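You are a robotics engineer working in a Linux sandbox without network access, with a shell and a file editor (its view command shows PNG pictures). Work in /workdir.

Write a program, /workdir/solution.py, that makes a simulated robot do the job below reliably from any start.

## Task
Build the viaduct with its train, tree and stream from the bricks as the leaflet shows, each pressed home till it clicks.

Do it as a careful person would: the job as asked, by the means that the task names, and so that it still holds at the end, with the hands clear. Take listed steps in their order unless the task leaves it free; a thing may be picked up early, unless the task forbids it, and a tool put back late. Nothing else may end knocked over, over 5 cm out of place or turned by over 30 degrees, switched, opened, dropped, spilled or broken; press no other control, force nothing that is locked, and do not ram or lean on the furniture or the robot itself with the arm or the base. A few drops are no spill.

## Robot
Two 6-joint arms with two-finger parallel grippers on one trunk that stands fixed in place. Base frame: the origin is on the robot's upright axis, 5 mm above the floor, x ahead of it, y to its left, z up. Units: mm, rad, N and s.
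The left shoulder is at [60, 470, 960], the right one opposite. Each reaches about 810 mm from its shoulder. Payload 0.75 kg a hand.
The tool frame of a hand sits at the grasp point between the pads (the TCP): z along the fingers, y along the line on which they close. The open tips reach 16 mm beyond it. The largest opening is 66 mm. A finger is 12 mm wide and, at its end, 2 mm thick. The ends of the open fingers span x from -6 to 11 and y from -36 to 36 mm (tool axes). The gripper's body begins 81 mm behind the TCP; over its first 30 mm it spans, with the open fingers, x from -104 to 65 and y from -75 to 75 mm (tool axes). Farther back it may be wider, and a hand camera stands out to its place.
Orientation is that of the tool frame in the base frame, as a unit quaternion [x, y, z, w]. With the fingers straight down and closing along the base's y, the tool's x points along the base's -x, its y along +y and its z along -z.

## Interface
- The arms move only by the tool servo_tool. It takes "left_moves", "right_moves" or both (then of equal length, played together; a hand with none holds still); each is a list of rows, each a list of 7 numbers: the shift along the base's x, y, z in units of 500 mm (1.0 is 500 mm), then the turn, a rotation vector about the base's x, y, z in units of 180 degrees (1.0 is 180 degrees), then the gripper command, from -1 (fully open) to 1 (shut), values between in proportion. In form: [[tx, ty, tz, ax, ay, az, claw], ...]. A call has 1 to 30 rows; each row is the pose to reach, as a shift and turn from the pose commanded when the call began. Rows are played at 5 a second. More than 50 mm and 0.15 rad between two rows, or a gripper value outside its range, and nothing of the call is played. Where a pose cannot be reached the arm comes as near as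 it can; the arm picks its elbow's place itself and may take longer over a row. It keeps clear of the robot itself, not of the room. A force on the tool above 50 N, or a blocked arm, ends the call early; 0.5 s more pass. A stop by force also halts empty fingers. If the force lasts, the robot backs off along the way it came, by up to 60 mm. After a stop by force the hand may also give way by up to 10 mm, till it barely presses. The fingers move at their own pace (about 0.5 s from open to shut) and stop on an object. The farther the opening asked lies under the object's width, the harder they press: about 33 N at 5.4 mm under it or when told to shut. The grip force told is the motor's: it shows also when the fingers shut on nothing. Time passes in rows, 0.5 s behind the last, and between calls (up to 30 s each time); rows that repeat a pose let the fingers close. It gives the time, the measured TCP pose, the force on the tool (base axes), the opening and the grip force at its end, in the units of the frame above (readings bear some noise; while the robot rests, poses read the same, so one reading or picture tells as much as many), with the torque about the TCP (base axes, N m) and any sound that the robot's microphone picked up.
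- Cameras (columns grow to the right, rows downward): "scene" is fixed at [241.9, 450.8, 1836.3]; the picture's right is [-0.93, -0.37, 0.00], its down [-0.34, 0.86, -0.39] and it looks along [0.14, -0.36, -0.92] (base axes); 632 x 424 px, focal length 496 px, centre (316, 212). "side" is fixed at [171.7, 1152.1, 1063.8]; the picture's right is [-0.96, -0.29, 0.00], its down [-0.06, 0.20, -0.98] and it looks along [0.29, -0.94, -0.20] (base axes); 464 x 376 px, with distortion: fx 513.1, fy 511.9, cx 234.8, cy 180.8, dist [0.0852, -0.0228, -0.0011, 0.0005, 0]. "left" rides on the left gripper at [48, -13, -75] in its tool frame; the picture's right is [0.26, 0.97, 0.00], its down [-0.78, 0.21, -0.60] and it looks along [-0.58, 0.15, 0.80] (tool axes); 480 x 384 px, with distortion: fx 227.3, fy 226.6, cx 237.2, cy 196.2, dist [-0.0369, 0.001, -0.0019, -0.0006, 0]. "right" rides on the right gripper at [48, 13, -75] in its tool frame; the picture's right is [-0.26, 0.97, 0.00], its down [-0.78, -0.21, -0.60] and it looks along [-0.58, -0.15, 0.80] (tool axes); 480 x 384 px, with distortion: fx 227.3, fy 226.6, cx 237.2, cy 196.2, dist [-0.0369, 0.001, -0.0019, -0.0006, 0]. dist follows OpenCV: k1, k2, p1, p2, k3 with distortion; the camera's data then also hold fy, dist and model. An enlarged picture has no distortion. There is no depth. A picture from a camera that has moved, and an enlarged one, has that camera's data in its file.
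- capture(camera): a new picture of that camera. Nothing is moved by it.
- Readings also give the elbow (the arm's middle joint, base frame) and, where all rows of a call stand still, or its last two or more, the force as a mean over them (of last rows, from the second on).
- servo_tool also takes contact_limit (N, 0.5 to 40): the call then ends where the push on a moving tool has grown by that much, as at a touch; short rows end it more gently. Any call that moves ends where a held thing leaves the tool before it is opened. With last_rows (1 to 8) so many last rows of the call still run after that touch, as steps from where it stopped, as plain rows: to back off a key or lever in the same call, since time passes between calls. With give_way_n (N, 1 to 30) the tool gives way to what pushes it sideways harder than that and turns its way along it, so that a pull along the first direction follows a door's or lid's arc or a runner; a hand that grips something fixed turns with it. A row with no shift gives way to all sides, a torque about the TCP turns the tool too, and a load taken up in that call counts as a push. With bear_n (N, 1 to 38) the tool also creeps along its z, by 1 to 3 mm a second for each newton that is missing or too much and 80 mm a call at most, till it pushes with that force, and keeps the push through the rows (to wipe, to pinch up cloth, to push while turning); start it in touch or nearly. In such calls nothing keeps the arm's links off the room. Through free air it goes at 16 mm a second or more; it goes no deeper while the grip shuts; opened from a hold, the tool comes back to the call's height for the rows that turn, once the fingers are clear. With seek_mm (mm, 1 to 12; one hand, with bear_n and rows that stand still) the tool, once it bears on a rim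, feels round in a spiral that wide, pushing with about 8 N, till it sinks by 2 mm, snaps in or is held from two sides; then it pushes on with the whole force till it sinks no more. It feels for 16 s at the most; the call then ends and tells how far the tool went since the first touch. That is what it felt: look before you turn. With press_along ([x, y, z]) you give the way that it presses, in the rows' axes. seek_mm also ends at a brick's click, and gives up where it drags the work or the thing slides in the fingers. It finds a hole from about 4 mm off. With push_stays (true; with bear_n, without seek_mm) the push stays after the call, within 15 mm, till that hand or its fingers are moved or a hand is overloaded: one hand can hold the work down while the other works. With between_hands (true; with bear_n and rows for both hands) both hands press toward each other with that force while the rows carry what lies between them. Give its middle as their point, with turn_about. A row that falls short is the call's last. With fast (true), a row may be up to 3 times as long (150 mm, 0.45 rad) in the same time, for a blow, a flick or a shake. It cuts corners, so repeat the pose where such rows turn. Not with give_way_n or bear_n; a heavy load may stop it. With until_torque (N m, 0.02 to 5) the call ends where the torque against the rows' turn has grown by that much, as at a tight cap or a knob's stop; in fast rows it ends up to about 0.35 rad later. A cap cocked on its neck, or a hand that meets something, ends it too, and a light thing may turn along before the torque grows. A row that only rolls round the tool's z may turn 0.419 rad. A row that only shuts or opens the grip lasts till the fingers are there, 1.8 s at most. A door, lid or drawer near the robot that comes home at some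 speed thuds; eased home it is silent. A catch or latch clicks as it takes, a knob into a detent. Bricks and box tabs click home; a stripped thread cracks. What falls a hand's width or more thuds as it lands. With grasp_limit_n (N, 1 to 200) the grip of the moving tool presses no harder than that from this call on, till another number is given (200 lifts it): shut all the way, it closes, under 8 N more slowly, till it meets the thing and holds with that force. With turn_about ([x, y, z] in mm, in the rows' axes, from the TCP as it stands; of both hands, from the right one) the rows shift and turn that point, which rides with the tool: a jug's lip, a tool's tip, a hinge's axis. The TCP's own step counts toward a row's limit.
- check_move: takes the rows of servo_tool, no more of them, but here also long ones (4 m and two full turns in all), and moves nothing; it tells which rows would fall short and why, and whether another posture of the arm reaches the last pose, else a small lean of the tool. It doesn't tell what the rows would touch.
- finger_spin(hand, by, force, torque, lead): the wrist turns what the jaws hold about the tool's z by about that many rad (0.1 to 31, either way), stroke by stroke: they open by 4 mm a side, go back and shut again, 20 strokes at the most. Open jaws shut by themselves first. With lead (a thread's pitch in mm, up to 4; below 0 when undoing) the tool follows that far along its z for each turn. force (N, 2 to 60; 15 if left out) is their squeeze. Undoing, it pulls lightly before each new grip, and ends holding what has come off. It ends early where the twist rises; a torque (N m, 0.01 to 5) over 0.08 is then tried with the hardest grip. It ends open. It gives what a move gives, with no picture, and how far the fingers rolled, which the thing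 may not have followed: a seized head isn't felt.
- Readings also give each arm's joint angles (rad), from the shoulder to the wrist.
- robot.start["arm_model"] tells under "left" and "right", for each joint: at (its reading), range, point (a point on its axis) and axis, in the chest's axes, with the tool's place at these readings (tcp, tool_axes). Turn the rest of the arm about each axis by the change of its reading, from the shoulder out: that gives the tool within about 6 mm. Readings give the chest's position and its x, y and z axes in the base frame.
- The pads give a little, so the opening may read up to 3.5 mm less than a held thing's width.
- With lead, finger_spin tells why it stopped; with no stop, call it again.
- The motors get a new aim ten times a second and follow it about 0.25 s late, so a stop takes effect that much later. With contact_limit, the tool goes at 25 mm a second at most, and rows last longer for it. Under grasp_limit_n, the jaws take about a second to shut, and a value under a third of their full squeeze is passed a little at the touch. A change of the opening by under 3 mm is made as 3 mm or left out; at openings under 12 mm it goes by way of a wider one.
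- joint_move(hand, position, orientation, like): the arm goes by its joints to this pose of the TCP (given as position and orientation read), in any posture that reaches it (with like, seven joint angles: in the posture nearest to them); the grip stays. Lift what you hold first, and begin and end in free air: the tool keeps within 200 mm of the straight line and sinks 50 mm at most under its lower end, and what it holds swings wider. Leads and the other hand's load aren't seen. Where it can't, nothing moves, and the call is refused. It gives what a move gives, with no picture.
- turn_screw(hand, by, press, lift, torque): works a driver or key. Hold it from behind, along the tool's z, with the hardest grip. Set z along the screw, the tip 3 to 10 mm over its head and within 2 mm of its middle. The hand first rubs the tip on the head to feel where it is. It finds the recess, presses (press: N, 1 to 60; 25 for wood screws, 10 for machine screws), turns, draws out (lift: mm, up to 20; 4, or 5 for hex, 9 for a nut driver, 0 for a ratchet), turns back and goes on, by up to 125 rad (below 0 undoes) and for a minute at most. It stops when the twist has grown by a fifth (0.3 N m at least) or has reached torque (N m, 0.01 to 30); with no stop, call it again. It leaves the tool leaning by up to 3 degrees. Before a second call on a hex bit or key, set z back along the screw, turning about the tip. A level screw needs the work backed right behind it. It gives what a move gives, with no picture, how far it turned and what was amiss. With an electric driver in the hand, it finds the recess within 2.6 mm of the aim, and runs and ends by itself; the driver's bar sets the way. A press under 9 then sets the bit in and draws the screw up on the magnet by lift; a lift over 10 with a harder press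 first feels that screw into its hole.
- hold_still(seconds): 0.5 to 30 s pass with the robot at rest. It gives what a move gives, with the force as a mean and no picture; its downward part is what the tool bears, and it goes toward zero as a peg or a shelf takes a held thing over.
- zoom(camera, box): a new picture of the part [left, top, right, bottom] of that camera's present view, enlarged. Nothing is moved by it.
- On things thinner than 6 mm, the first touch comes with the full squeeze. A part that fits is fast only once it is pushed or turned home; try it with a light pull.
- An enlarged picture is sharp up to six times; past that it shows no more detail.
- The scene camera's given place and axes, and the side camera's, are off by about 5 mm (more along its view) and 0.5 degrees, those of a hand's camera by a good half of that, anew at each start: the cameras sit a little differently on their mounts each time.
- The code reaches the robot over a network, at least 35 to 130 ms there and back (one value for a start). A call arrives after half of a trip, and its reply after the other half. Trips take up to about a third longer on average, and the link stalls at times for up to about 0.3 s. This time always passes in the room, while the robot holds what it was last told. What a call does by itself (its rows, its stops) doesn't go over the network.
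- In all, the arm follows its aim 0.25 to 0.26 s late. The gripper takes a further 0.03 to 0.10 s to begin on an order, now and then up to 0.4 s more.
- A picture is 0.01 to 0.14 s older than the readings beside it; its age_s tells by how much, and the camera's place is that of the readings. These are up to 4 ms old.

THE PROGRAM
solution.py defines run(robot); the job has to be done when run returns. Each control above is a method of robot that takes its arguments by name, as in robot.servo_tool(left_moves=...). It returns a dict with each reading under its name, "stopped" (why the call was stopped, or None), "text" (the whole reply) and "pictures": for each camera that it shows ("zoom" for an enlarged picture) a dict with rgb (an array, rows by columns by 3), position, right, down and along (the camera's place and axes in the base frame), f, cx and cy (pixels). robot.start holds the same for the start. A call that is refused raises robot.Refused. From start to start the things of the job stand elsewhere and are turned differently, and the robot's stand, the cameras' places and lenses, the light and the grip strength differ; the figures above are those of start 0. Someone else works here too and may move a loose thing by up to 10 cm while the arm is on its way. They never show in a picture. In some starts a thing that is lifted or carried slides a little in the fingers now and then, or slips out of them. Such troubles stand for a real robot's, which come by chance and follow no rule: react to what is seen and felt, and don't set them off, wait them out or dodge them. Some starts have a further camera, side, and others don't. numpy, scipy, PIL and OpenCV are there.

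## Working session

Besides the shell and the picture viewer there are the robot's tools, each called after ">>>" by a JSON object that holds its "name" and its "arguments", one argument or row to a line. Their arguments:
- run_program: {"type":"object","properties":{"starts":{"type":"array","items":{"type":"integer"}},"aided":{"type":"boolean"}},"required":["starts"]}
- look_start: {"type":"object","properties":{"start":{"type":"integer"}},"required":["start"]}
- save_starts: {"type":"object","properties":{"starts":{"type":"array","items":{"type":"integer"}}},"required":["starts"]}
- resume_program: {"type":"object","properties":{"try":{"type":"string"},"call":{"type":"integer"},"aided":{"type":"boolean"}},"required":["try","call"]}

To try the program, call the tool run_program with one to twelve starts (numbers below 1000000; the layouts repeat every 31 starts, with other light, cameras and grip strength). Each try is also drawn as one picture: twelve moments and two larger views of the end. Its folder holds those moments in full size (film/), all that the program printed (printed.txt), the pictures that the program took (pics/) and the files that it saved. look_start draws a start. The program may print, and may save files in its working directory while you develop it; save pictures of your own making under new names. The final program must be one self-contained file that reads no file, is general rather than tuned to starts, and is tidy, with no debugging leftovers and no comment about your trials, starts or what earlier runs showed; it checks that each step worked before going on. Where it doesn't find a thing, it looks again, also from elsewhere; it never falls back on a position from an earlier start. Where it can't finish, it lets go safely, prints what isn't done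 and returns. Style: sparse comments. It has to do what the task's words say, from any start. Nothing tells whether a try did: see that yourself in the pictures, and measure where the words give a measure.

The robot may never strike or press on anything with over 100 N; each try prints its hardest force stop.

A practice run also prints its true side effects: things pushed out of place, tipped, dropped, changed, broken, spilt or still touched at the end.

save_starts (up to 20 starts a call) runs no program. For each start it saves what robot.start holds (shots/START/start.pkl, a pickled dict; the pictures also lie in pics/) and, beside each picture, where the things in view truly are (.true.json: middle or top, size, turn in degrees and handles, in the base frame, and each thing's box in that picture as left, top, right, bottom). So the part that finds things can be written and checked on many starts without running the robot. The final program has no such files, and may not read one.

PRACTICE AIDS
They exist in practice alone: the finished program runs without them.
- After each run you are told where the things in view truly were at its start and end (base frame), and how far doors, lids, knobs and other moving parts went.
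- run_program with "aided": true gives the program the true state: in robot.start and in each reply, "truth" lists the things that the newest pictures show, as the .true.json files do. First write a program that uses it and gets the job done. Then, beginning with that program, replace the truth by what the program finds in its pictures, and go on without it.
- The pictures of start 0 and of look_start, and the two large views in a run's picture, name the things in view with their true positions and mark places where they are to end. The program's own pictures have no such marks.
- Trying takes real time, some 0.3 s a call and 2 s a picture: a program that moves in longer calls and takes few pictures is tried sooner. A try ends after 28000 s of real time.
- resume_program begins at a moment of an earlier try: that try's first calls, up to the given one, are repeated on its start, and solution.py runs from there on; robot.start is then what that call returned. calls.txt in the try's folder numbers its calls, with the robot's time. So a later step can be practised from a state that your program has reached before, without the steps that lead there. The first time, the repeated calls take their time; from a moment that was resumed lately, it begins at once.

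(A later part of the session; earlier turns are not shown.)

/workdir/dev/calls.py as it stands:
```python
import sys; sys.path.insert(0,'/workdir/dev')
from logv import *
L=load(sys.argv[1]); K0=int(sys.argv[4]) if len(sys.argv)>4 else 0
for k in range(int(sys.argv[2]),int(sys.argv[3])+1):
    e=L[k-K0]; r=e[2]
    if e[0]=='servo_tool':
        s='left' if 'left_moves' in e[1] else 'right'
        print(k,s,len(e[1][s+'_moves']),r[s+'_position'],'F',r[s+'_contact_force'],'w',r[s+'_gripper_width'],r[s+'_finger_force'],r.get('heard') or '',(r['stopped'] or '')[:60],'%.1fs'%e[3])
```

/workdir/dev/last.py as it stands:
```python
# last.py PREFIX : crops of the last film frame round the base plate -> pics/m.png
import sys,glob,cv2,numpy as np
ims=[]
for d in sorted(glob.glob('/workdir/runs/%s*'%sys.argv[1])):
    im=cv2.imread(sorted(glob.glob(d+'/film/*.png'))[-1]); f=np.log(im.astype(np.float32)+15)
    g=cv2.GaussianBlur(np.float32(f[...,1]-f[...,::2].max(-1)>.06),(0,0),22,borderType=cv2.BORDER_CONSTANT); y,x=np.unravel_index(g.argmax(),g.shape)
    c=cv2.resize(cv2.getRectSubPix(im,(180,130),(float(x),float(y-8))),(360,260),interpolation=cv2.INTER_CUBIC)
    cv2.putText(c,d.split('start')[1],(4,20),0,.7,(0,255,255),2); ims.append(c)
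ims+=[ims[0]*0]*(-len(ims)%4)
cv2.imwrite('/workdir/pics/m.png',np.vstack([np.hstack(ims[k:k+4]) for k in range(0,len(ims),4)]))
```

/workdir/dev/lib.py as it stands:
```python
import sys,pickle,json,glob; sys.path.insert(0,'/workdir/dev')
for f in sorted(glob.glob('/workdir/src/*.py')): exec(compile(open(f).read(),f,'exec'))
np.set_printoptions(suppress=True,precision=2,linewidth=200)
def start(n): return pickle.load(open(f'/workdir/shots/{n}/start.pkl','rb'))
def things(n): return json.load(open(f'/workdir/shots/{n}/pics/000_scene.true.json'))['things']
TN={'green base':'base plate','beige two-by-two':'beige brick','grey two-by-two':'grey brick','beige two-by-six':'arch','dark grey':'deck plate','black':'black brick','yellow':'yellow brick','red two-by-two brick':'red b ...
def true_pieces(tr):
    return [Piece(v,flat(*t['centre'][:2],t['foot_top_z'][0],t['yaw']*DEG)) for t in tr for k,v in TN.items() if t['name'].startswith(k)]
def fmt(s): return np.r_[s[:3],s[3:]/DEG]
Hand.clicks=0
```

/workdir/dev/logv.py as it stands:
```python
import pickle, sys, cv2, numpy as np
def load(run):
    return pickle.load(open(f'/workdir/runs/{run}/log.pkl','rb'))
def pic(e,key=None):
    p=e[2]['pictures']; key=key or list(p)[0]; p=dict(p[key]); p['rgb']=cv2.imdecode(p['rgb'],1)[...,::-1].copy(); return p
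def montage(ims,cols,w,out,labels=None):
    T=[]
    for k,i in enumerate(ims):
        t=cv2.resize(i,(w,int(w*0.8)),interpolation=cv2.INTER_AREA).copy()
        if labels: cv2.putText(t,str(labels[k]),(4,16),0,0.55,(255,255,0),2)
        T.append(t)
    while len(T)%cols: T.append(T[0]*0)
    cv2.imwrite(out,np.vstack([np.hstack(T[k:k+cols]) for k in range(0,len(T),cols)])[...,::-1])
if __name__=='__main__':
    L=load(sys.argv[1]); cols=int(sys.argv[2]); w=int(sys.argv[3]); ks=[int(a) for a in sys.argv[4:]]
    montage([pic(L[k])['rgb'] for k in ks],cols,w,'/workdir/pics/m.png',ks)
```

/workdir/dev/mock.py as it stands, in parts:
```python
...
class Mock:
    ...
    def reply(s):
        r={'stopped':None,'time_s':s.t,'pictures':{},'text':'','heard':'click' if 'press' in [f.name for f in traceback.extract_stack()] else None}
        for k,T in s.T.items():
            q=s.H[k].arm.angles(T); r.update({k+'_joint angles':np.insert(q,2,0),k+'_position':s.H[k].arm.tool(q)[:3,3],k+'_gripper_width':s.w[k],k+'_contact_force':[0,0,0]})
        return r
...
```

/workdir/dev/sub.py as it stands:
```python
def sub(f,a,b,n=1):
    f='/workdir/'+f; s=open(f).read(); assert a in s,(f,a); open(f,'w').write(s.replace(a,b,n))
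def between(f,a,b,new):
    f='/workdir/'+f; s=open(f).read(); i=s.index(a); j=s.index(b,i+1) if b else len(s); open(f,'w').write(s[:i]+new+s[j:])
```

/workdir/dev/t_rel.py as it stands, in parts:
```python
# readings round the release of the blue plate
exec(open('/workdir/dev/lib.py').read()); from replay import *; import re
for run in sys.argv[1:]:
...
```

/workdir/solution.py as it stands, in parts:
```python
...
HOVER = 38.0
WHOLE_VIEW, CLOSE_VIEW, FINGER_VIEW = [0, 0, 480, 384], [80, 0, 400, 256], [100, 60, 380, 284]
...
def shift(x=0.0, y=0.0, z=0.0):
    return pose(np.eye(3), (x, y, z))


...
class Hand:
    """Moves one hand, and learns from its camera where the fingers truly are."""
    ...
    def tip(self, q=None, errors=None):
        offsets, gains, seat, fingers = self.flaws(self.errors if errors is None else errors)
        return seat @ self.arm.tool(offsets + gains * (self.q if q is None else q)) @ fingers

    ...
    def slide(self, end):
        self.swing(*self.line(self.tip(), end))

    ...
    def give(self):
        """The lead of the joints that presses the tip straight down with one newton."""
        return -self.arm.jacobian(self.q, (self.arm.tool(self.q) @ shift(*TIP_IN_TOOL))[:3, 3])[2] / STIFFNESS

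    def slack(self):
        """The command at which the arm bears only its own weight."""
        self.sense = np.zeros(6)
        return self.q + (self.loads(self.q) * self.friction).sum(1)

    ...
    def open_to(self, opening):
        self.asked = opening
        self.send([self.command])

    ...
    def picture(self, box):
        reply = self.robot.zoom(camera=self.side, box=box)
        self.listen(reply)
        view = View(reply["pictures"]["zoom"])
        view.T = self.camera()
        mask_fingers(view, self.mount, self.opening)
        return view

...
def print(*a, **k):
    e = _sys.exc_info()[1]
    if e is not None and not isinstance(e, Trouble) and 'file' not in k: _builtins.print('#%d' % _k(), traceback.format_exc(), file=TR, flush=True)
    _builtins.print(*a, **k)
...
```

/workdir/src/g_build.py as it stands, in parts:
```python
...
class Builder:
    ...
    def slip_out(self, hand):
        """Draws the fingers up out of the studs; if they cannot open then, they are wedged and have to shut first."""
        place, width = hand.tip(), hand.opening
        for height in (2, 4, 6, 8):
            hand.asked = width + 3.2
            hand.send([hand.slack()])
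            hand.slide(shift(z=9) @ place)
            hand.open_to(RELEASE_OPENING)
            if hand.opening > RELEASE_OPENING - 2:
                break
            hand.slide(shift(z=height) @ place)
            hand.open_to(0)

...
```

```bash
cd /workdir; for s in 149 135 136 143 146; do k=$(grep forced runs/042_start$s/trace.txt | head -1 | cut -d' ' -f1 | tr -d '#'); echo "-- $s"; python3 dev/calls.py 042_start$s $((k-2)) $((k+4)) | awk '{print $1,$6,$10,$12,$13,$14}' | tr '\n' '|'; echo; done; sed -n 517,530p runs/034_start149/calls.txt | awk '{printf "%s:%s ", $1, substr($4,1,1)}'; cat runs/035_start149/printed.txt | cut -c1-400
```

```text
-- 149
51 772.5] 3.4] 30.8 33.2 3.9s|53 771.4] 12.4] 30.8 32.7 6.2s|54 768.7] 8.6] 32.3 1.4 4.8s|55 779.5] -2.7] 35.2 0.0 3.6s|56 779.5] -2.4] 40.0 0.0 0.8s|57 779.5] -2.7] 40.0 0.0 0.7s|
-- 135
43 765.6] 5.0] 30.7 25.9 2.5s|45 764.1] 12.8] 31.0 26.3 4.4s|46 763.3] 12.5] 35.1 2.9 4.9s|47 767.5] -2.6] 33.9 0.0 4.2s|48 767.7] -2.2] 40.0 0.1 0.8s|49 767.7] -3.3] 40.0 0.1 0.6s|
-- 136
67 760.6] 7.1] 31.1 20.2 3.8s|69 760.0] 14.4] 31.1 19.8 3.1s|70 757.6] -0.3] 33.3 0.1 4.1s|71 766.4] -2.9] 33.9 0.0 2.3s|72 766.8] -2.7] 40.0 0.0 0.5s|73 766.8] -3.9] 40.0 0.0 0.5s|
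-- 143
44 772.8] 5.9] 30.8 33.0 3.5s|46 772.1] 12.0] 30.8 32.9 2.8s|47 773.1] 0.8] 33.6 0.0 6.0s|48 777.8] -3.1] 33.6 0.1 2.1s|49 780.3] -2.2] 39.7 0.1 0.7s|50 780.3] -3.0] 39.7 0.1 0.5s|
-- 146
52 770.3] 5.1] 30.8 27.9 3.5s|54 769.5] 13.5] 30.8 28.4 4.0s|55 768.1] -0.8] 33.5 0.0 5.7s|56 776.8] -2.6] 33.8 0.1 2.8s|57 777.2] -2.9] 39.8 0.0 0.7s|58 777.2] -3.0] 39.8 0.1 0.5s|
517:z 518:s 519:z 520:s 521:z 522:s 523:s 524:s 525:s 526:z 527:s 528:j 529:s 530:c start [374.8, 168.2, 773.4] [2.3, -0.7, 6.7] w 30.8 f 33.6 None None
open [374.2, 168.4, 771.3] [2.3, -1.6, 2.9] w 33.9 f 0.0 None None
up [369.7, 170.8, 776.0] [2.7, -2.5, -4.5] w 33.9 f 0.0 None None
wide [369.0, 172.1, 776.2] [1.9, -1.1, -4.7] w 34.3 f 0.0 None None
narrow [368.8, 171.9, 776.9] [2.8, -0.7, -3.9] w 31.5 f 6.4 None None
up [367.5, 172.4, 796.2] [0.7, -0.8, -3.4] w 31.5 f 6.6 None None
```

```bash
cd /workdir && python3 - <<'E'
import sys; sys.path.insert(0,'/workdir/dev')
from sub import *
sub('src/g_build.py','''        place, width = hand.tip(), hand.opening
        for height in (2, 4, 6, 8):
            hand.asked = width + 3.2
            hand.send([hand.slack()])
''','''        place, width = hand.tip(), hand.opening
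        hand.send([hand.slack()])
        for height in (2, 4, 6, 8):
            hand.open_to(width + 3.2)
''')
E
cat > dev/x_wedge2.py <<'E'

def run(robot):
    r = robot.capture(camera='left')
    class R:
        start = dict(robot.start, pictures=r['pictures']); Refused = robot.Refused
        def __getattr__(s, n): return getattr(robot, n)
    rb = R(); rb.start.setdefault('chest position', [0, -0.2, 960])
    h = Hand(rb, 'left'); h.asked = 0
    h.command = h.slack() + 7 * h.give(); s0 = h.send; n = []
    def send(c):
        if n: s0(c); print('z%.1f w%.1f F%.1f %s|' % (h.reply['left_position'][2], h.opening, h.force[2], h.reply.get('heard') or ''), end=' ')
        n.append(1)
    h.send = send; T = h.tip()
    Builder.slip_out(None, h); h.open_to(40); h.slide(shift(z=HOVER) @ T); h.picture(CLOSE_VIEW)
E
cat src/*.py dev/x_wedge2.py > solution.py; python3 -m py_compile solution.py
```

```text
(no output)
```

>>> {"name": "resume_program", "arguments": {
  "try": "034_start149",
  "call": 520
}}

```text
start 149: the program ran to its end; ended at 696 s after 12 calls; force stops 0; side effects: none; picture: runs/043_start149/film.png
truly, at the start (base frame, mm): green base plate middle [346.0, 220.0, 752.0], turned 102.0 degrees; beige two-by-two brick middle [287.0, 537.0, 758.0], turned 158.0 degrees; beige two-by-two brick middle [512.0, -38.0, 758.0], turned 166.0 degrees; beige two-by-two brick middle [523.0, 103.0, 758.0], turned -180.0 degrees; grey two-by-two brick middle [526.0, 185.0, 758.0], turned -87.0 degrees; grey two-by-two brick middle [583.0, 134.0, 758.0], turned 75.0 degrees; grey two-by-two brick middle [435.0, 231.0, 758.0], turned -142.0 degrees; beige two-by-six arch brick middle [407.0, -29.0, 758.0], turned -78.0 degrees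; beige two-by-six arch brick middle [328.0, -87.0, 758.0], turned -77.0 degrees; dark grey two-by-four building plate middle [371.0, 485.0, 752.0], turned -38.0 degrees; dark grey two-by-four building plate middle [519.0, 491.0, 752.0], turned -7.0 degrees; dark grey two-by-four building plate middle [485.0, 419.0, 752.0], turned 28.0 degrees; black two-by-four brick middle [584.0, -19.0, 758.0], turned -62.0 degrees; yellow two-by-three brick middle [501.0, 563.0, 758.0], turned 22.0 degrees; red two-by-two brick middle [349.0, 59.0, 758.0], turned -134.0 degrees; red two-by-two sloped brick middle [442.0, 485.0, 758.0], turned 124.0 degrees
truly, at the end (base frame, mm): green base plate middle [342.0, 216.0, 752.0], turned 102.0 degrees; beige two-by-two brick middle [346.0, 119.0, 765.0], turned -78.0 degrees; beige two-by-two brick middle [307.0, 307.0, 765.0], turned -168.0 degrees; beige two-by-two brick middle [327.0, 213.0, 765.0], turned 102.0 degrees; grey two-by-two brick middle [327.0, 213.0, 784.0], turned -78.0 degrees; grey two-by-two brick middle [307.0, 307.0, 784.0], turned -78.0 degrees; grey two-by-two brick middle [346.0, 119.0, 784.0], turned -78.0 degrees; beige two-by-six arch brick middle [336.0, 166.0, 803.0], turned 102.0 degrees; beige two-by-six arch brick middle [317.0, 260.0, 803.0], turned 102.0 degrees; dark grey two-by-four building plate middle [327.0, 213.0, 816.0], turned 102.0 degrees; dark grey two-by-four building plate middle [314.0, 276.0, 816.0], turned -78.0 degrees; dark grey two-by-four building plate middle [340.0, 151.0, 816.0], turned -78.0 degrees; black two-by-four brick middle [323.0, 229.0, 829.0], turned -78.0 degrees; yellow two-by-three brick middle [338.0, 158.0, 829.0], turned -78.0 degrees; red two-by-two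 brick middle [327.0, 213.0, 848.0], turned 102.0 degrees; red two-by-two sloped brick middle [320.0, 245.0, 848.0], turned 102.0 degrees
z771.2 w33.9 F3.6 | z778.5 w33.9 F-4.8 | z779.0 w34.3 F-4.3 | z774.7 w34.3 F0.6 | z774.6 w30.8 F0.1 | z774.6 w33.7 F0.4 | z783.5 w33.7 F-3.5 | z784.1 w39.6 F-3.0 | z784.1 w39.6 F-4.2 | z812.9 w39.6 F-3.1 |
```

```bash
cd /workdir && cat src/*.py > solution.py && cp solution.py /tmp/final_044.py && awk 'length>120' solution.py; python3 -m pyflakes solution.py 2>&1 | head; timeout 550 python3 dev/mock.py 25 2>&1 | tail -3 | cut -c1-200; tail -14 solution.py
```

```text
python3.13: No module named pyflakes
    r={'stopped':None,'time_s':s.t,'pictures':{},'text':'','heard':'click' if 'press' in [f.name for f in traceback.extract_stack()] else None}
                                                                                                          ^^^^^^^^^
NameError: name 'traceback' is not defined. Did you forget to import 'traceback'?


def run(robot):
    builder = Builder(robot)
    try:
        builder.prepare()
        builder.build()
    except Trouble as trouble:
        print(f"Not finished: {trouble}. Still to add: {', '.join(entry[0] for entry in builder.site.to_do)}.")
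    for _ in range(3):
        with suppress(*MISHAPS):
            builder.clear_hands()
    if builder.unclicked() > 0:
        print(f"{builder.unclicked()} of the pieces in the model gave no click, however they were pressed.")
```

```bash
cd /workdir && sed -i '1a import traceback' dev/mock.py && head -4 dev/mock.py | cut -c1-120 && timeout 560 python3 dev/mock.py 25 2>&1 | tail -3 | cut -c1-200; cmp solution.py /tmp/final_044.py && echo same
```

```text
# runs solution.py on a kinematic stand-in without vision: python3 dev/mock.py START...
import traceback
import sys,os,json,pickle
exec(open('/workdir/dev/lib.py').read()); exec(compile(open('/workdir/solution.py').read(),'/workdir/solution.py','exec'
25 sim time 511
same
```

>>> {"name": "run_program", "arguments": {
  "starts": [159,160,161,162,163,164,165,166,167,168,169,170],
  "aided": false
}}

```text
start 159: the program ran to its end; ended at 810 s after 582 calls; force stops 0; side effects: none; picture: runs/044_start159/film.png
truly, at the start (base frame, mm): green base plate middle [395.0, 102.0, 744.0], turned -92.0 degrees; beige two-by-two brick middle [606.0, 359.0, 750.0], turned -17.0 degrees; beige two-by-two brick middle [523.0, -186.0, 750.0], turned -3.0 degrees; beige two-by-two brick middle [383.0, -260.0, 750.0], turned 89.0 degrees; grey two-by-two brick middle [531.0, 187.0, 750.0], turned -125.0 degrees; grey two-by-two brick middle [446.0, -241.0, 750.0], turned -66.0 degrees; grey two-by-two brick middle [562.0, -6.0, 750.0], turned -108.0 degrees; beige two-by-six arch brick middle [284.0, -235.0, 750.0], turned 156.0 degrees; beige two-by-six arch brick middle [307.0, -122.0, 750.0], turned -101.0 degrees; dark grey two-by-four building plate middle [515.0, 325.0, 744.0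], turned 82.0 degrees; dark grey two-by-four building plate middle [453.0, 335.0, 744.0], turned -103.0 degrees; dark grey two-by-four building plate middle [590.0, 246.0, 744.0], turned -168.0 degrees; black two-by-four brick middle [567.0, -99.0, 750.0], turned 146.0 degrees; yellow two-by-three brick middle [392.0, 378.0, 750.0], turned -163.0 degrees; red two-by-two brick middle [520.0, -246.0, 750.0], turned 92.0 degrees; red two-by-two sloped brick middle [653.0, 305.0, 750.0], turned -129.0 degrees
truly, at the end (base frame, mm): green base plate middle [387.0, 117.0, 744.0], turned -92.0 degrees; beige two-by-two brick middle [406.0, 213.0, 756.0], turned -92.0 degrees; beige two-by-two brick middle [401.0, 21.0, 756.0], turned -2.0 degrees; beige two-by-two brick middle [403.0, 117.0, 756.0], turned 178.0 degrees; grey two-by-two brick middle [406.0, 213.0, 776.0], turned 88.0 degrees; grey two-by-two brick middle [403.0, 117.0, 776.0], turned 88.0 degrees; grey two-by-two brick middle [401.0, 21.0, 776.0], turned -91.0 degrees; beige two-by-six arch brick middle [402.0, 69.0, 795.0], turned 88.0 degrees; beige two-by-six arch brick middle [404.0, 165.0, 795.0], turned -92.0 degrees; dark grey two-by-four building plate middle [403.0, 117.0, 808.0], turned -91.0 degrees; dark grey two-by-four building plate middle [405.0, 181.0, 808.0], turned 88.0 degrees; dark grey two-by-four building plate middle [401.0, 53.0, 808.0], turned 88.0 degrees; black two-by-four brick middle [403.0, 101.0, 820.0], turned -91.0 degrees; yellow two-by-three brick middle [405.0, 173.0, 820.0], turned 88.0 degrees; red two-by-two brick middle [403.0, 117.0, 840.0], turned -1.0 degrees; red two-by-two sloped brick middle [402.0, 85.0, 840.0], turned -91.0 degrees

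start 160: the program ran to its end; ended at 806 s after 603 calls; force stops 0; side effects: none; picture: runs/044_start160/film.png
truly, at the start (base frame, mm): green base plate middle [402.0, 131.0, 757.0], turned 85.0 degrees; beige two-by-two brick middle [664.0, 423.0, 764.0], turned -111.0 degrees; beige two-by-two brick middle [467.0, -165.0, 764.0], turned 134.0 degrees; beige two-by-two brick middle [467.0, -73.0, 764.0], turned -88.0 degrees; grey two-by-two brick middle [496.0, 68.0, 764.0], turned 133.0 degrees; grey two-by-two brick middle [470.0, -16.0, 764.0], turned -161.0 degrees; grey two-by-two brick middle [589.0, 261.0, 764.0], turned -21.0 degrees; beige two-by-six arch brick middle [389.0, -125.0, 764.0], turned -95.0 degrees; beige two-by-six arch brick middle [384.0, -20.0, 764.0], turned 177.0 degrees; dark grey two-by-four building plate middle [632.0, 329.0, 757.0], turned -39.0 degrees; dark grey two-by-four building plate middle [448.0, 438.0, 757.0], turned 89.0 degrees; dark grey two-by-four building plate middle [439.0, 327.0, 757.0], turned -137.0 degrees; black two-by-four brick middle [306.0, -164.0, 764.0], turned 61.0 degrees; yellow two-by-three brick middle [522.0, 430.0, 764.0], turned 18.0 degrees; red two-by-two brick middle [584.0, -161.0, 764.0], turned -179.0 degrees; red two-by-two sloped brick middle [508.0, 318.0, 764.0], turned -148.0 degrees
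truly, at the end (base frame, mm): green base plate middle [412.0, 158.0, 757.0], turned 87.0 degrees; beige two-by-two brick middle [432.0, 254.0, 770.0], turned 177.0 degrees; beige two-by-two brick middle [428.0, 158.0, 770.0], turned -93.0 degrees; beige two-by-two brick middle [423.0, 62.0, 770.0], turned -93.0 degrees; grey two-by-two brick middle [428.0, 158.0, 789.0], turned 177.0 degrees; grey two-by-two brick middle [423.0, 62.0, 789.0], turned -93.0 degrees; grey two-by-two brick middle [432.0, 254.0, 789.0], turned 177.0 degrees; beige two-by-six arch brick middle [425.0, 110.0, 808.0], turned -93.0 degrees; beige two-by-six arch brick middle [430.0, 206.0, 808.0], turned 87.0 degrees; dark grey two-by-four building plate middle [428.0, 158.0, 821.0], turned -93.0 degrees; dark grey two-by-four building plate middle [425.0, 94.0, 821.0], turned -93.0 degrees; dark grey two-by-four building plate middle [431.0, 222.0, 821.0], turned 87.0 degrees; black two-by-four brick middle [427.0, 142.0, 834.0], turned 87.0 degrees; yellow two-by-three brick middle [430.0, 214.0, 834.0], turned -93.0 degrees; red two-by-two brick middle [428.0, 158.0, 853.0], turned 177.0 degrees; red two-by-two sloped brick middle [426.0, 126.0, 853.0], turned -92.0 degrees
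While setting the grey brick in place: it does not find its studs. Looking again.

start 161: the program ran to its end; ended at 968 s after 782 calls; force stops 0; side effects: none; picture: runs/044_start161/film.png
truly, at the start (base frame, mm): green base plate middle [395.0, 207.0, 747.0], turned 72.0 degrees; beige two-by-two brick middle [602.0, 364.0, 753.0], turned -157.0 degrees; beige two-by-two brick middle [376.0, 30.0, 753.0], turned -11.0 degrees; beige two-by-two brick middle [555.0, -153.0, 753.0], turned 74.0 degrees; grey two-by-two brick middle [618.0, 98.0, 753.0], turned 53.0 degrees; grey two-by-two brick middle [439.0, -14.0, 753.0], turned -88.0 degrees; grey two-by-two brick middle [558.0, 136.0, 753.0], turned 172.0 degrees; beige two-by-six arch brick middle [372.0, -101.0, 753.0], turned -95.0 degrees; beige two-by-six arch brick middle [307.0, 28.0, 753.0], turned 88.0 degrees; dark grey two-by-four building plate middle [495.0, 426.0, 747.0], turned 86.0 degrees; dark grey two-by-four building plate middle [432.0, 432.0, 747.0], turned -99.0 degrees; dark grey two-by-four building plate middle [562.0, 436.0, 747.0], turned -17.0 degrees; black two-by-four brick middle [555.0, -79.0, 753.0], turned 105.0 degrees; yellow two-by-three brick middle [355.0, 377.0, 753.0], turned -19.0 degrees; red two-by-two brick middle [445.0, -90.0, 753.0], turned -14.0 degrees; red two-by-two sloped brick middle [612.0, 309.0, 753.0], turned 91.0 degrees
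truly, at the end (base frame, mm): green base plate middle [369.0, 229.0, 747.0], turned 70.0 degrees; beige two-by-two brick middle [354.0, 235.0, 760.0], turned -20.0 degrees; beige two-by-two brick middle [321.0, 145.0, 760.0], turned 70.0 degrees; beige two-by-two brick middle [386.0, 325.0, 760.0], turned -110.0 degrees; grey two-by-two brick middle [387.0, 325.0, 779.0], turned 160.0 degrees; grey two-by-two brick middle [354.0, 235.0, 779.0], turned 70.0 degrees; grey two-by-two brick middle [321.0, 145.0, 779.0], turned 70.0 degrees; beige two-by-six arch brick middle [370.0, 280.0, 798.0], turned -110.0 degrees; beige two-by-six arch brick middle [337.0, 190.0, 798.0], turned 70.0 degrees; dark grey two-by-four building plate middle [376.0, 295.0, 811.0], turned 70.0 degrees; dark grey two-by-four building plate middle [332.0, 175.0, 811.0], turned -110.0 degrees; dark grey two-by-four building plate middle [354.0, 235.0, 811.0], turned 70.0 degrees; black two-by-four brick middle [359.0, 250.0, 824.0], turned 70.0 degrees; yellow two-by-three brick middle [335.0, 182.0, 824.0], turned 70.0 degrees; red two-by-two brick middle [354.0, 235.0, 843.0], turned -110.0 degrees; red two-by-two sloped brick middle [365.0, 265.0, 843.0], turned 70.0 degrees
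1 of the pieces in the model gave no click, however they were pressed.

start 162: the program ran to its end; ended at 688 s after 561 calls; force stops 0; side effects: none; picture: runs/044_start162/film.png
truly, at the start (base frame, mm): green base plate middle [367.0, 49.0, 754.0], turned 84.0 degrees; beige two-by-two brick middle [602.0, 215.0, 760.0], turned 170.0 degrees; beige two-by-two brick middle [454.0, -161.0, 760.0], turned -156.0 degrees; beige two-by-two brick middle [338.0, -99.0, 760.0], turned 110.0 degrees; grey two-by-two brick middle [584.0, 37.0, 760.0], turned -150.0 degrees; grey two-by-two brick middle [284.0, 61.0, 760.0], turned -105.0 degrees; grey two-by-two brick middle [593.0, -53.0, 760.0], turned 57.0 degrees; beige two-by-six arch brick middle [350.0, -257.0, 760.0], turned 154.0 degrees; beige two-by-six arch brick middle [300.0, -159.0, 760.0], turned -3.0 degrees; dark grey two-by-four building plate middle [628.0, 313.0, 754.0], turned 97.0 degrees; dark grey two-by-four building plate middle [438.0, 319.0, 754.0], turned -96.0 degrees; dark grey two-by-four building plate middle [507.0, 206.0, 754.0], turned 1.0 degrees; black two-by-four brick middle [576.0, -125.0, 760.0], turned -33.0 degrees; yellow two-by-three brick middle [355.0, 342.0, 760.0], turned -94.0 degrees; red two-by-two brick middle [252.0, -235.0, 760.0], turned 54.0 degrees; red two-by-two sloped brick middle [356.0, 271.0, 760.0], turned -84.0 degrees
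truly, at the end (base frame, mm): green base plate middle [368.0, 63.0, 754.0], turned 87.0 degrees; beige two-by-two brick middle [389.0, 158.0, 767.0], turned 87.0 degrees; beige two-by-two brick middle [378.0, -34.0, 767.0], turned 177.0 degrees; beige two-by-two brick middle [384.0, 62.0, 767.0], turned 87.0 degrees; grey two-by-two brick middle [384.0, 62.0, 786.0], turned -93.0 degrees; grey two-by-two brick middle [389.0, 158.0, 786.0], turned -3.0 degrees; grey two-by-two brick middle [378.0, -34.0, 786.0], turned 177.0 degrees; beige two-by-six arch brick middle [386.0, 110.0, 805.0], turned 87.0 degrees; beige two-by-six arch brick middle [381.0, 14.0, 805.0], turned -93.0 degrees; dark grey two-by-four building plate middle [380.0, -2.0, 818.0], turned 87.0 degrees; dark grey two-by-four building plate middle [387.0, 126.0, 818.0], turned 87.0 degrees; dark grey two-by-four building plate middle [384.0, 62.0, 818.0], turned 87.0 degrees; black two-by-four brick middle [383.0, 46.0, 831.0], turned 87.0 degrees; yellow two-by-three brick middle [387.0, 118.0, 831.0], turned -93.0 degrees; red two-by-two brick middle [384.0, 62.0, 850.0], turned -3.0 degrees; red two-by-two sloped brick middle [382.0, 30.0, 850.0], turned -93.0 degrees

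start 163: the program ran to its end; ended at 640 s after 523 calls; force stops 0; side effects: none; picture: runs/044_start163/film.png
truly, at the start (base frame, mm): green base plate middle [414.0, -39.0, 754.0], turned 77.0 degrees; beige two-by-two brick middle [389.0, 115.0, 760.0], turned -9.0 degrees; beige two-by-two brick middle [308.0, -298.0, 760.0], turned 59.0 degrees; beige two-by-two brick middle [533.0, -229.0, 760.0], turned -17.0 degrees; grey two-by-two brick middle [564.0, -4.0, 760.0], turned 24.0 degrees; grey two-by-two brick middle [550.0, -399.0, 760.0], turned 12.0 degrees; grey two-by-two brick middle [595.0, -178.0, 760.0], turned -45.0 degrees; beige two-by-six arch brick middle [365.0, -290.0, 760.0], turned -103.0 degrees; beige two-by-six arch brick middle [319.0, -215.0, 760.0], turned -105.0 degrees; dark grey two-by-four building plate middle [696.0, 181.0, 754.0], turned -45.0 degrees; dark grey two-by-four building plate middle [550.0, 264.0, 754.0], turned -24.0 degrees; dark grey two-by-four building plate middle [491.0, 134.0, 754.0], turned 45.0 degrees; black two-by-four brick middle [531.0, -297.0, 760.0], turned -86.0 degrees; yellow two-by-three brick middle [441.0, 252.0, 760.0], turned -101.0 degrees; red two-by-two brick middle [474.0, -382.0, 760.0], turned -60.0 degrees; red two-by-two sloped brick middle [391.0, 179.0, 760.0], turned 170.0 degrees
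truly, at the end (base frame, mm): green base plate middle [410.0, -34.0, 754.0], turned 79.0 degrees; beige two-by-two brick middle [445.0, 57.0, 766.0], turned -101.0 degrees; beige two-by-two brick middle [407.0, -131.0, 766.0], turned -101.0 degrees; beige two-by-two brick middle [426.0, -37.0, 766.0], turned -12.0 degrees; grey two-by-two brick middle [407.0, -131.0, 786.0], turned -11.0 degrees; grey two-by-two brick middle [445.0, 57.0, 786.0], turned 168.0 degrees; grey two-by-two brick middle [426.0, -37.0, 786.0], turned -12.0 degrees; beige two-by-six arch brick middle [417.0, -84.0, 805.0], turned 79.0 degrees; beige two-by-six arch brick middle [436.0, 10.0, 805.0], turned 79.0 degrees; dark grey two-by-four building plate middle [413.0, -100.0, 818.0], turned -101.0 degrees; dark grey two-by-four building plate middle [439.0, 26.0, 818.0], turned -101.0 degrees; dark grey two-by-four building plate middle [426.0, -37.0, 818.0], turned 79.0 degrees; black two-by-four brick middle [423.0, -53.0, 830.0], turned -101.0 degrees; yellow two-by-three brick middle [437.0, 18.0, 830.0], turned -101.0 degrees; red two-by-two brick middle [426.0, -37.0, 850.0], turned 79.0 degrees; red two-by-two sloped brick middle [420.0, -68.0, 850.0], turned -102.0 degrees
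While setting the beige brick in place: no studs where the beige brick should be. Looking again.
While pressing the yellow brick home: the model has moved. Looking again.

start 164: the program ran to its end; ended at 747 s after 608 calls; force stops 0; side effects: none; picture: runs/044_start164/film.png
truly, at the start (base frame, mm): green base plate middle [333.0, 216.0, 742.0], turned 99.0 degrees; beige two-by-two brick middle [309.0, 379.0, 748.0], turned -132.0 degrees; beige two-by-two brick middle [579.0, -77.0, 748.0], turned -164.0 degrees; beige two-by-two brick middle [491.0, 77.0, 748.0], turned 88.0 degrees; grey two-by-two brick middle [491.0, 308.0, 748.0], turned -41.0 degrees; grey two-by-two brick middle [587.0, -9.0, 748.0], turned 78.0 degrees; grey two-by-two brick middle [432.0, 309.0, 748.0], turned 39.0 degrees; beige two-by-six arch brick middle [367.0, -75.0, 748.0], turned 177.0 degrees; beige two-by-six arch brick middle [304.0, 10.0, 748.0], turned -39.0 degrees; dark grey two-by-four building plate middle [280.0, 524.0, 742.0], turned -82.0 degrees; dark grey two-by-four building plate middle [516.0, 551.0, 742.0], turned -36.0 degrees; dark grey two-by-four building plate middle [440.0, 453.0, 742.0], turned -83.0 degrees; black two-by-four brick middle [588.0, 49.0, 748.0], turned 7.0 degrees; yellow two-by-three brick middle [412.0, 551.0, 748.0], turned -86.0 degrees; red two-by-two brick middle [484.0, -81.0, 748.0], turned -108.0 degrees; red two-by-two sloped brick middle [232.0, 374.0, 748.0], turned -146.0 degrees
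truly, at the end (base frame, mm): green base plate middle [312.0, 235.0, 742.0], turned 101.0 degrees; beige two-by-two brick middle [315.0, 138.0, 755.0], turned -169.0 degrees; beige two-by-two brick middle [277.0, 326.0, 755.0], turned 11.0 degrees; beige two-by-two brick middle [296.0, 232.0, 755.0], turned -169.0 degrees; grey two-by-two brick middle [296.0, 232.0, 774.0], turned -79.0 degrees; grey two-by-two brick middle [277.0, 326.0, 774.0], turned -169.0 degrees; grey two-by-two brick middle [315.0, 138.0, 774.0], turned 101.0 degrees; beige two-by-six arch brick middle [287.0, 279.0, 793.0], turned -79.0 degrees; beige two-by-six arch brick middle [305.0, 185.0, 793.0], turned 101.0 degrees; dark grey two-by-four building plate middle [308.0, 170.0, 806.0], turned 101.0 degrees; dark grey two-by-four building plate middle [296.0, 232.0, 806.0], turned 101.0 degrees; dark grey two-by-four building plate middle [283.0, 295.0, 806.0], turned -79.0 degrees; black two-by-four brick middle [293.0, 248.0, 819.0], turned 101.0 degrees; yellow two-by-three brick middle [307.0, 177.0, 819.0], turned -79.0 degrees; red two-by-two brick middle [296.0, 232.0, 838.0], turned 11.0 degrees; red two-by-two sloped brick middle [290.0, 264.0, 838.0], turned 101.0 degrees
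While setting the beige brick in place: no studs where the beige brick should be. Looking again.

start 165: the program ran to its end; ended at 830 s after 613 calls; force stops 0; side effects: none; picture: runs/044_start165/film.png
truly, at the start (base frame, mm): green base plate middle [331.0, 165.0, 742.0], turned 58.0 degrees; beige two-by-two brick middle [529.0, 288.0, 748.0], turned -113.0 degrees; beige two-by-two brick middle [537.0, -200.0, 748.0], turned -13.0 degrees; beige two-by-two brick middle [286.0, -128.0, 748.0], turned 71.0 degrees; grey two-by-two brick middle [501.0, 75.0, 748.0], turned -170.0 degrees; grey two-by-two brick middle [275.0, -188.0, 748.0], turned -76.0 degrees; grey two-by-two brick middle [466.0, 125.0, 748.0], turned 89.0 degrees; beige two-by-six arch brick middle [523.0, -98.0, 748.0], turned -77.0 degrees; beige two-by-six arch brick middle [298.0, -26.0, 748.0], turned -63.0 degrees; dark grey two-by-four building plate middle [543.0, 397.0, 742.0], turned 2.0 degrees; dark grey two-by-four building plate middle [553.0, 454.0, 742.0], turned 179.0 degrees; dark grey two-by-four building plate middle [429.0, 440.0, 742.0], turned -10.0 degrees; black two-by-four brick middle [383.0, -161.0, 748.0], turned 43.0 degrees; yellow two-by-three brick middle [295.0, 422.0, 748.0], turned -89.0 degrees; red two-by-two brick middle [475.0, -183.0, 748.0], turned -30.0 degrees; red two-by-two sloped brick middle [301.0, 367.0, 748.0], turned -9.0 degrees
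truly, at the end (base frame, mm): green base plate middle [314.0, 169.0, 742.0], turned 61.0 degrees; beige two-by-two brick middle [254.0, 93.0, 755.0], turned -29.0 degrees; beige two-by-two brick middle [347.0, 261.0, 755.0], turned 61.0 degrees; beige two-by-two brick middle [300.0, 177.0, 755.0], turned 61.0 degrees; grey two-by-two brick middle [300.0, 177.0, 774.0], turned 151.0 degrees; grey two-by-two brick middle [347.0, 261.0, 774.0], turned 151.0 degrees; grey two-by-two brick middle [254.0, 93.0, 774.0], turned -29.0 degrees; beige two-by-six arch brick middle [324.0, 219.0, 793.0], turned 61.0 degrees; beige two-by-six arch brick middle [277.0, 135.0, 793.0], turned 61.0 degrees; dark grey two-by-four building plate middle [332.0, 233.0, 806.0], turned 61.0 degrees; dark grey two-by-four building plate middle [300.0, 177.0, 806.0], turned -119.0 degrees; dark grey two-by-four building plate middle [269.0, 121.0, 806.0], turned 61.0 degrees; black two-by-four brick middle [308.0, 191.0, 819.0], turned -119.0 degrees; yellow two-by-three brick middle [273.0, 128.0, 819.0], turned 61.0 degrees; red two-by-two brick middle [301.0, 177.0, 838.0], turned -29.0 degrees; red two-by-two sloped brick middle [316.0, 205.0, 838.0], turned 61.0 degrees

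start 166: the program ran to its end; ended at 645 s after 483 calls; force stops 0; side effects: none; picture: runs/044_start166/film.png
truly, at the start (base frame, mm): green base plate middle [370.0, 108.0, 745.0], turned 89.0 degrees; beige two-by-two brick middle [312.0, 293.0, 751.0], turned 180.0 degrees; beige two-by-two brick middle [288.0, -175.0, 751.0], turned -86.0 degrees; beige two-by-two brick middle [375.0, -119.0, 751.0], turned -150.0 degrees; grey two-by-two brick middle [586.0, 63.0, 751.0], turned 41.0 degrees; grey two-by-two brick middle [372.0, -69.0, 751.0], turned 177.0 degrees; grey two-by-two brick middle [575.0, 139.0, 751.0], turned -152.0 degrees; beige two-by-six arch brick middle [502.0, -186.0, 751.0], turned -82.0 degrees; beige two-by-six arch brick middle [314.0, -83.0, 751.0], turned -93.0 degrees; dark grey two-by-four building plate middle [460.0, 387.0, 745.0], turned 90.0 degrees; dark grey two-by-four building plate middle [350.0, 359.0, 745.0], turned -56.0 degrees; dark grey two-by-four building plate middle [451.0, 289.0, 745.0], turned -159.0 degrees; black two-by-four brick middle [567.0, -49.0, 751.0], turned -76.0 degrees; yellow two-by-three brick middle [537.0, 420.0, 751.0], turned 123.0 degrees; red two-by-two brick middle [584.0, -134.0, 751.0], turned -133.0 degrees; red two-by-two sloped brick middle [570.0, 304.0, 751.0], turned 22.0 degrees
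truly, at the end (base frame, mm): green base plate middle [355.0, 123.0, 745.0], turned 91.0 degrees; beige two-by-two brick middle [370.0, 220.0, 758.0], turned 1.0 degrees; beige two-by-two brick middle [373.0, 28.0, 758.0], turned -89.0 degrees; beige two-by-two brick middle [371.0, 124.0, 758.0], turned -89.0 degrees; grey two-by-two brick middle [373.0, 28.0, 777.0], turned 91.0 degrees; grey two-by-two brick middle [371.0, 124.0, 777.0], turned -179.0 degrees; grey two-by-two brick middle [370.0, 220.0, 777.0], turned -179.0 degrees; beige two-by-six arch brick middle [372.0, 76.0, 796.0], turned -89.0 degrees; beige two-by-six arch brick middle [370.0, 172.0, 796.0], turned -89.0 degrees; dark grey two-by-four building plate middle [370.0, 188.0, 809.0], turned 91.0 degrees; dark grey two-by-four building plate middle [372.0, 60.0, 809.0], turned -89.0 degrees; dark grey two-by-four building plate middle [371.0, 124.0, 809.0], turned -89.0 degrees; black two-by-four brick middle [371.0, 108.0, 822.0], turned 91.0 degrees; yellow two-by-three brick middle [370.0, 180.0, 822.0], turned -89.0 degrees; red two-by-two brick middle [371.0, 124.0, 841.0], turned -179.0 degrees; red two-by-two sloped brick middle [371.0, 92.0, 841.0], turned -89.0 degrees

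start 167: the program ran to its end; ended at 711 s after 535 calls; force stops 0; side effects: none; picture: runs/044_start167/film.png
truly, at the start (base frame, mm): green base plate middle [412.0, 110.0, 739.0], turned 78.0 degrees; beige two-by-two brick middle [515.0, 265.0, 745.0], turned 95.0 degrees; beige two-by-two brick middle [581.0, -166.0, 745.0], turned 64.0 degrees; beige two-by-two brick middle [363.0, -130.0, 745.0], turned -120.0 degrees; grey two-by-two brick middle [498.0, 96.0, 745.0], turned 142.0 degrees; grey two-by-two brick middle [398.0, -75.0, 745.0], turned 122.0 degrees; grey two-by-two brick middle [620.0, 42.0, 745.0], turned -68.0 degrees; beige two-by-six arch brick middle [454.0, -187.0, 745.0], turned 147.0 degrees; beige two-by-six arch brick middle [322.0, -67.0, 745.0], turned -104.0 degrees; dark grey two-by-four building plate middle [404.0, 309.0, 739.0], turned -138.0 degrees; dark grey two-by-four building plate middle [619.0, 335.0, 739.0], turned 177.0 degrees; dark grey two-by-four building plate middle [604.0, 279.0, 739.0], turned 176.0 degrees; black two-by-four brick middle [596.0, -47.0, 745.0], turned -169.0 degrees; yellow two-by-three brick middle [511.0, 332.0, 745.0], turned -138.0 degrees; red two-by-two brick middle [549.0, -251.0, 745.0], turned 136.0 degrees; red two-by-two sloped brick middle [687.0, 322.0, 745.0], turned 116.0 degrees
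truly, at the end (base frame, mm): green base plate middle [401.0, 119.0, 739.0], turned 81.0 degrees; beige two-by-two brick middle [432.0, 211.0, 752.0], turned 81.0 degrees; beige two-by-two brick middle [417.0, 116.0, 752.0], turned 81.0 degrees; beige two-by-two brick middle [402.0, 21.0, 752.0], turned -9.0 degrees; grey two-by-two brick middle [432.0, 211.0, 771.0], turned -9.0 degrees; grey two-by-two brick middle [417.0, 116.0, 771.0], turned 171.0 degrees; grey two-by-two brick middle [402.0, 21.0, 771.0], turned -9.0 degrees; beige two-by-six arch brick middle [409.0, 69.0, 790.0], turned -99.0 degrees; beige two-by-six arch brick middle [424.0, 164.0, 790.0], turned -99.0 degrees; dark grey two-by-four building plate middle [426.0, 179.0, 803.0], turned 81.0 degrees; dark grey two-by-four building plate middle [406.0, 53.0, 803.0], turned 81.0 degrees; dark grey two-by-four building plate middle [416.0, 116.0, 803.0], turned -99.0 degrees; black two-by-four brick middle [414.0, 100.0, 816.0], turned -99.0 degrees; yellow two-by-three brick middle [425.0, 172.0, 816.0], turned -99.0 degrees; red two-by-two brick middle [416.0, 116.0, 835.0], turned 81.0 degrees; red two-by-two sloped brick middle [411.0, 85.0, 835.0], turned -99.0 degrees

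start 168: the program ran to its end; ended at 834 s after 634 calls; force stops 0; side effects: none; picture: runs/044_start168/film.png
truly, at the start (base frame, mm): green base plate middle [394.0, 6.0, 756.0], turned -173.0 degrees; beige two-by-two brick middle [471.0, 220.0, 762.0], turned 88.0 degrees; beige two-by-two brick middle [300.0, -258.0, 762.0], turned 27.0 degrees; beige two-by-two brick middle [472.0, -237.0, 762.0], turned 132.0 degrees; grey two-by-two brick middle [550.0, -18.0, 762.0], turned 7.0 degrees; grey two-by-two brick middle [393.0, -130.0, 762.0], turned 115.0 degrees; grey two-by-two brick middle [474.0, 137.0, 762.0], turned 20.0 degrees; beige two-by-six arch brick middle [374.0, -234.0, 762.0], turned -93.0 degrees; beige two-by-six arch brick middle [316.0, -167.0, 762.0], turned -95.0 degrees; dark grey two-by-four building plate middle [422.0, 298.0, 756.0], turned 153.0 degrees; dark grey two-by-four building plate middle [609.0, 163.0, 756.0], turned -61.0 degrees; dark grey two-by-four building plate middle [619.0, 319.0, 756.0], turned 47.0 degrees; black two-by-four brick middle [562.0, -296.0, 762.0], turned 130.0 degrees; yellow two-by-three brick middle [336.0, 281.0, 762.0], turned 46.0 degrees; red two-by-two brick middle [487.0, -178.0, 762.0], turned -120.0 degrees; red two-by-two sloped brick middle [399.0, 234.0, 762.0], turned -64.0 degrees
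truly, at the end (base frame, mm): green base plate middle [403.0, -2.0, 756.0], turned -174.0 degrees; beige two-by-two brick middle [306.0, 4.0, 768.0], turned 6.0 degrees; beige two-by-two brick middle [401.0, 14.0, 768.0], turned 6.0 degrees; beige two-by-two brick middle [497.0, 24.0, 768.0], turned 6.0 degrees; grey two-by-two brick middle [497.0, 24.0, 788.0], turned 96.0 degrees; grey two-by-two brick middle [401.0, 14.0, 788.0], turned 96.0 degrees; grey two-by-two brick middle [306.0, 4.0, 788.0], turned -84.0 degrees; beige two-by-six arch brick middle [353.0, 9.0, 807.0], turned -174.0 degrees; beige two-by-six arch brick middle [449.0, 19.0, 807.0], turned 6.0 degrees; dark grey two-by-four building plate middle [337.0, 7.0, 820.0], turned -174.0 degrees; dark grey two-by-four building plate middle [465.0, 20.0, 820.0], turned 6.0 degrees; dark grey two-by-four building plate middle [401.0, 14.0, 820.0], turned 6.0 degrees; black two-by-four brick middle [417.0, 15.0, 832.0], turned -174.0 degrees; yellow two-by-three brick middle [345.0, 8.0, 832.0], turned 6.0 degrees; red two-by-two brick middle [401.0, 14.0, 852.0], turned -84.0 degrees; red two-by-two sloped brick middle [433.0, 17.0, 852.0], turned 6.0 degrees
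While setting the red slope in place: something is in the way. Looking again.

start 169: the program ran to its end; ended at 793 s after 566 calls; force stops 0; side effects: none; picture: runs/044_start169/film.png
truly, at the start (base frame, mm): green base plate middle [455.0, 150.0, 746.0], turned -99.0 degrees; beige two-by-two brick middle [606.0, 415.0, 753.0], turned 0.0 degrees; beige two-by-two brick middle [299.0, -171.0, 753.0], turned -61.0 degrees; beige two-by-two brick middle [443.0, -5.0, 753.0], turned -110.0 degrees; grey two-by-two brick middle [546.0, 150.0, 753.0], turned -156.0 degrees; grey two-by-two brick middle [524.0, -206.0, 753.0], turned 123.0 degrees; grey two-by-two brick middle [592.0, 10.0, 753.0], turned 30.0 degrees; beige two-by-six arch brick middle [406.0, -194.0, 753.0], turned -12.0 degrees; beige two-by-six arch brick middle [344.0, 150.0, 753.0], turned 74.0 degrees; dark grey two-by-four building plate middle [533.0, 418.0, 746.0], turned 60.0 degrees; dark grey two-by-four building plate middle [472.0, 395.0, 746.0], turned -101.0 degrees; dark grey two-by-four building plate middle [378.0, 293.0, 746.0], turned -12.0 degrees; black two-by-four brick middle [336.0, -94.0, 753.0], turned 116.0 degrees; yellow two-by-three brick middle [413.0, 411.0, 753.0], turned -95.0 degrees; red two-by-two brick middle [583.0, -231.0, 753.0], turned -50.0 degrees; red two-by-two sloped brick middle [572.0, 306.0, 753.0], turned 33.0 degrees
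truly, at the end (base frame, mm): green base plate middle [443.0, 166.0, 746.0], turned -99.0 degrees; beige two-by-two brick middle [475.0, 258.0, 759.0], turned -9.0 degrees; beige two-by-two brick middle [443.0, 68.0, 759.0], turned -99.0 degrees; beige two-by-two brick middle [459.0, 163.0, 759.0], turned -99.0 degrees; grey two-by-two brick middle [475.0, 258.0, 778.0], turned 170.0 degrees; grey two-by-two brick middle [459.0, 163.0, 778.0], turned 81.0 degrees; grey two-by-two brick middle [443.0, 68.0, 778.0], turned 171.0 degrees; beige two-by-six arch brick middle [451.0, 116.0, 798.0], turned 80.0 degrees; beige two-by-six arch brick middle [467.0, 211.0, 797.0], turned -99.0 degrees; dark grey two-by-four building plate middle [459.0, 163.0, 810.0], turned 81.0 degrees; dark grey two-by-four building plate middle [448.0, 100.0, 810.0], turned 80.0 degrees; dark grey two-by-four building plate middle [469.0, 226.0, 810.0], turned -99.0 degrees; black two-by-four brick middle [456.0, 147.0, 823.0], turned 81.0 degrees; yellow two-by-three brick middle [468.0, 218.0, 823.0], turned -99.0 degrees; red two-by-two brick middle [459.0, 163.0, 842.0], turned -99.0 degrees; red two-by-two sloped brick middle [453.0, 132.0, 842.0], turned -100.0 degrees

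start 170: the program ran to its end; ended at 730 s after 557 calls; force stops 0; side effects: none; picture: runs/044_start170/film.png
truly, at the start (base frame, mm): green base plate middle [382.0, 186.0, 738.0], turned -180.0 degrees; beige two-by-two brick middle [408.0, 271.0, 745.0], turned -177.0 degrees; beige two-by-two brick middle [452.0, -134.0, 745.0], turned 91.0 degrees; beige two-by-two brick middle [549.0, 37.0, 745.0], turned -47.0 degrees; grey two-by-two brick middle [463.0, 55.0, 745.0], turned -46.0 degrees; grey two-by-two brick middle [525.0, -168.0, 745.0], turned 106.0 degrees; grey two-by-two brick middle [569.0, 225.0, 745.0], turned -87.0 degrees; beige two-by-six arch brick middle [594.0, -57.0, 745.0], turned 81.0 degrees; beige two-by-six arch brick middle [338.0, 37.0, 745.0], turned -15.0 degrees; dark grey two-by-four building plate middle [484.0, 367.0, 738.0], turned 4.0 degrees; dark grey two-by-four building plate middle [296.0, 472.0, 738.0], turned -1.0 degrees; dark grey two-by-four building plate middle [568.0, 398.0, 738.0], turned 94.0 degrees; black two-by-four brick middle [383.0, -155.0, 745.0], turned -155.0 degrees; yellow two-by-three brick middle [535.0, 465.0, 745.0], turned -161.0 degrees; red two-by-two brick middle [348.0, -81.0, 745.0], turned 166.0 degrees; red two-by-two sloped brick middle [267.0, 348.0, 745.0], turned 63.0 degrees
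truly, at the end (base frame, mm): green base plate middle [367.0, 193.0, 738.0], turned 179.0 degrees; beige two-by-two brick middle [272.0, 211.0, 751.0], turned 179.0 degrees; beige two-by-two brick middle [464.0, 207.0, 751.0], turned -91.0 degrees; beige two-by-two brick middle [368.0, 209.0, 751.0], turned 179.0 degrees; grey two-by-two brick middle [368.0, 209.0, 770.0], turned 179.0 degrees; grey two-by-two brick middle [464.0, 207.0, 770.0], turned -1.0 degrees; grey two-by-two brick middle [272.0, 211.0, 770.0], turned -1.0 degrees; beige two-by-six arch brick middle [416.0, 208.0, 790.0], turned -1.0 degrees; beige two-by-six arch brick middle [320.0, 210.0, 790.0], turned 179.0 degrees; dark grey two-by-four building plate middle [304.0, 211.0, 802.0], turned -1.0 degrees; dark grey two-by-four building plate middle [368.0, 209.0, 802.0], turned -1.0 degrees; dark grey two-by-four building plate middle [432.0, 208.0, 802.0], turned 179.0 degrees; black two-by-four brick middle [384.0, 209.0, 815.0], turned -1.0 degrees; yellow two-by-three brick middle [312.0, 210.0, 815.0], turned -1.0 degrees; red two-by-two brick middle [368.0, 209.0, 834.0], turned 179.0 degrees; red two-by-two sloped brick middle [400.0, 209.0, 834.0], turned -1.0 degrees
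While setting the beige brick in place: no studs where the beige brick should be. Looking again.
```

```bash
cd /workdir; python3 dev/last.py 044; cat dev/pat.py | head -20; python3 dev/pat.py 044_start161 | cut -c1-900
```

```text
# pattern of servo counts between pictures
import sys
for run in sys.argv[1:]:
    out=[];n=0;ones=0
    for l in open(f'/workdir/runs/{run}/calls.txt'):
        w=l.split()
        if w[-1] in('zoom','capture'):
            if n>2: out.append(('.'*ones)+' %d@%s'%(n,w[0])); ones=0
            elif n: ones+=1
            n=0
        else: n+=1
    print(run,''.join(out))
044_start161  4@5..... 4@40.................... 7@88. 5@97...... 3@113. 10@127 5@133.... 6@148 5@154. 4@161...... 3@177. 5@185.............. 6@221. 5@229 4@234..... 5@251. 4@258...... 5@277 5@283 5@289 5@295 5@301. 6@310 6@317 4@322.............. 3@354. 4@361..... 5@378. 4@385..... 5@402. 4@409....... 5@430. 4@437............ 5@468. 5@477 9@487 4@492...... 5@511. 9@524 4@529..... 5@546. 4@553...... 5@572. 10@586 6@593............. 5@626. 8@638 6@645.............. 6@680 5@686. 4@693.... 7@709. 5@718..... 5@735. 7@745 7@753 6@760 6@767 6@774
```

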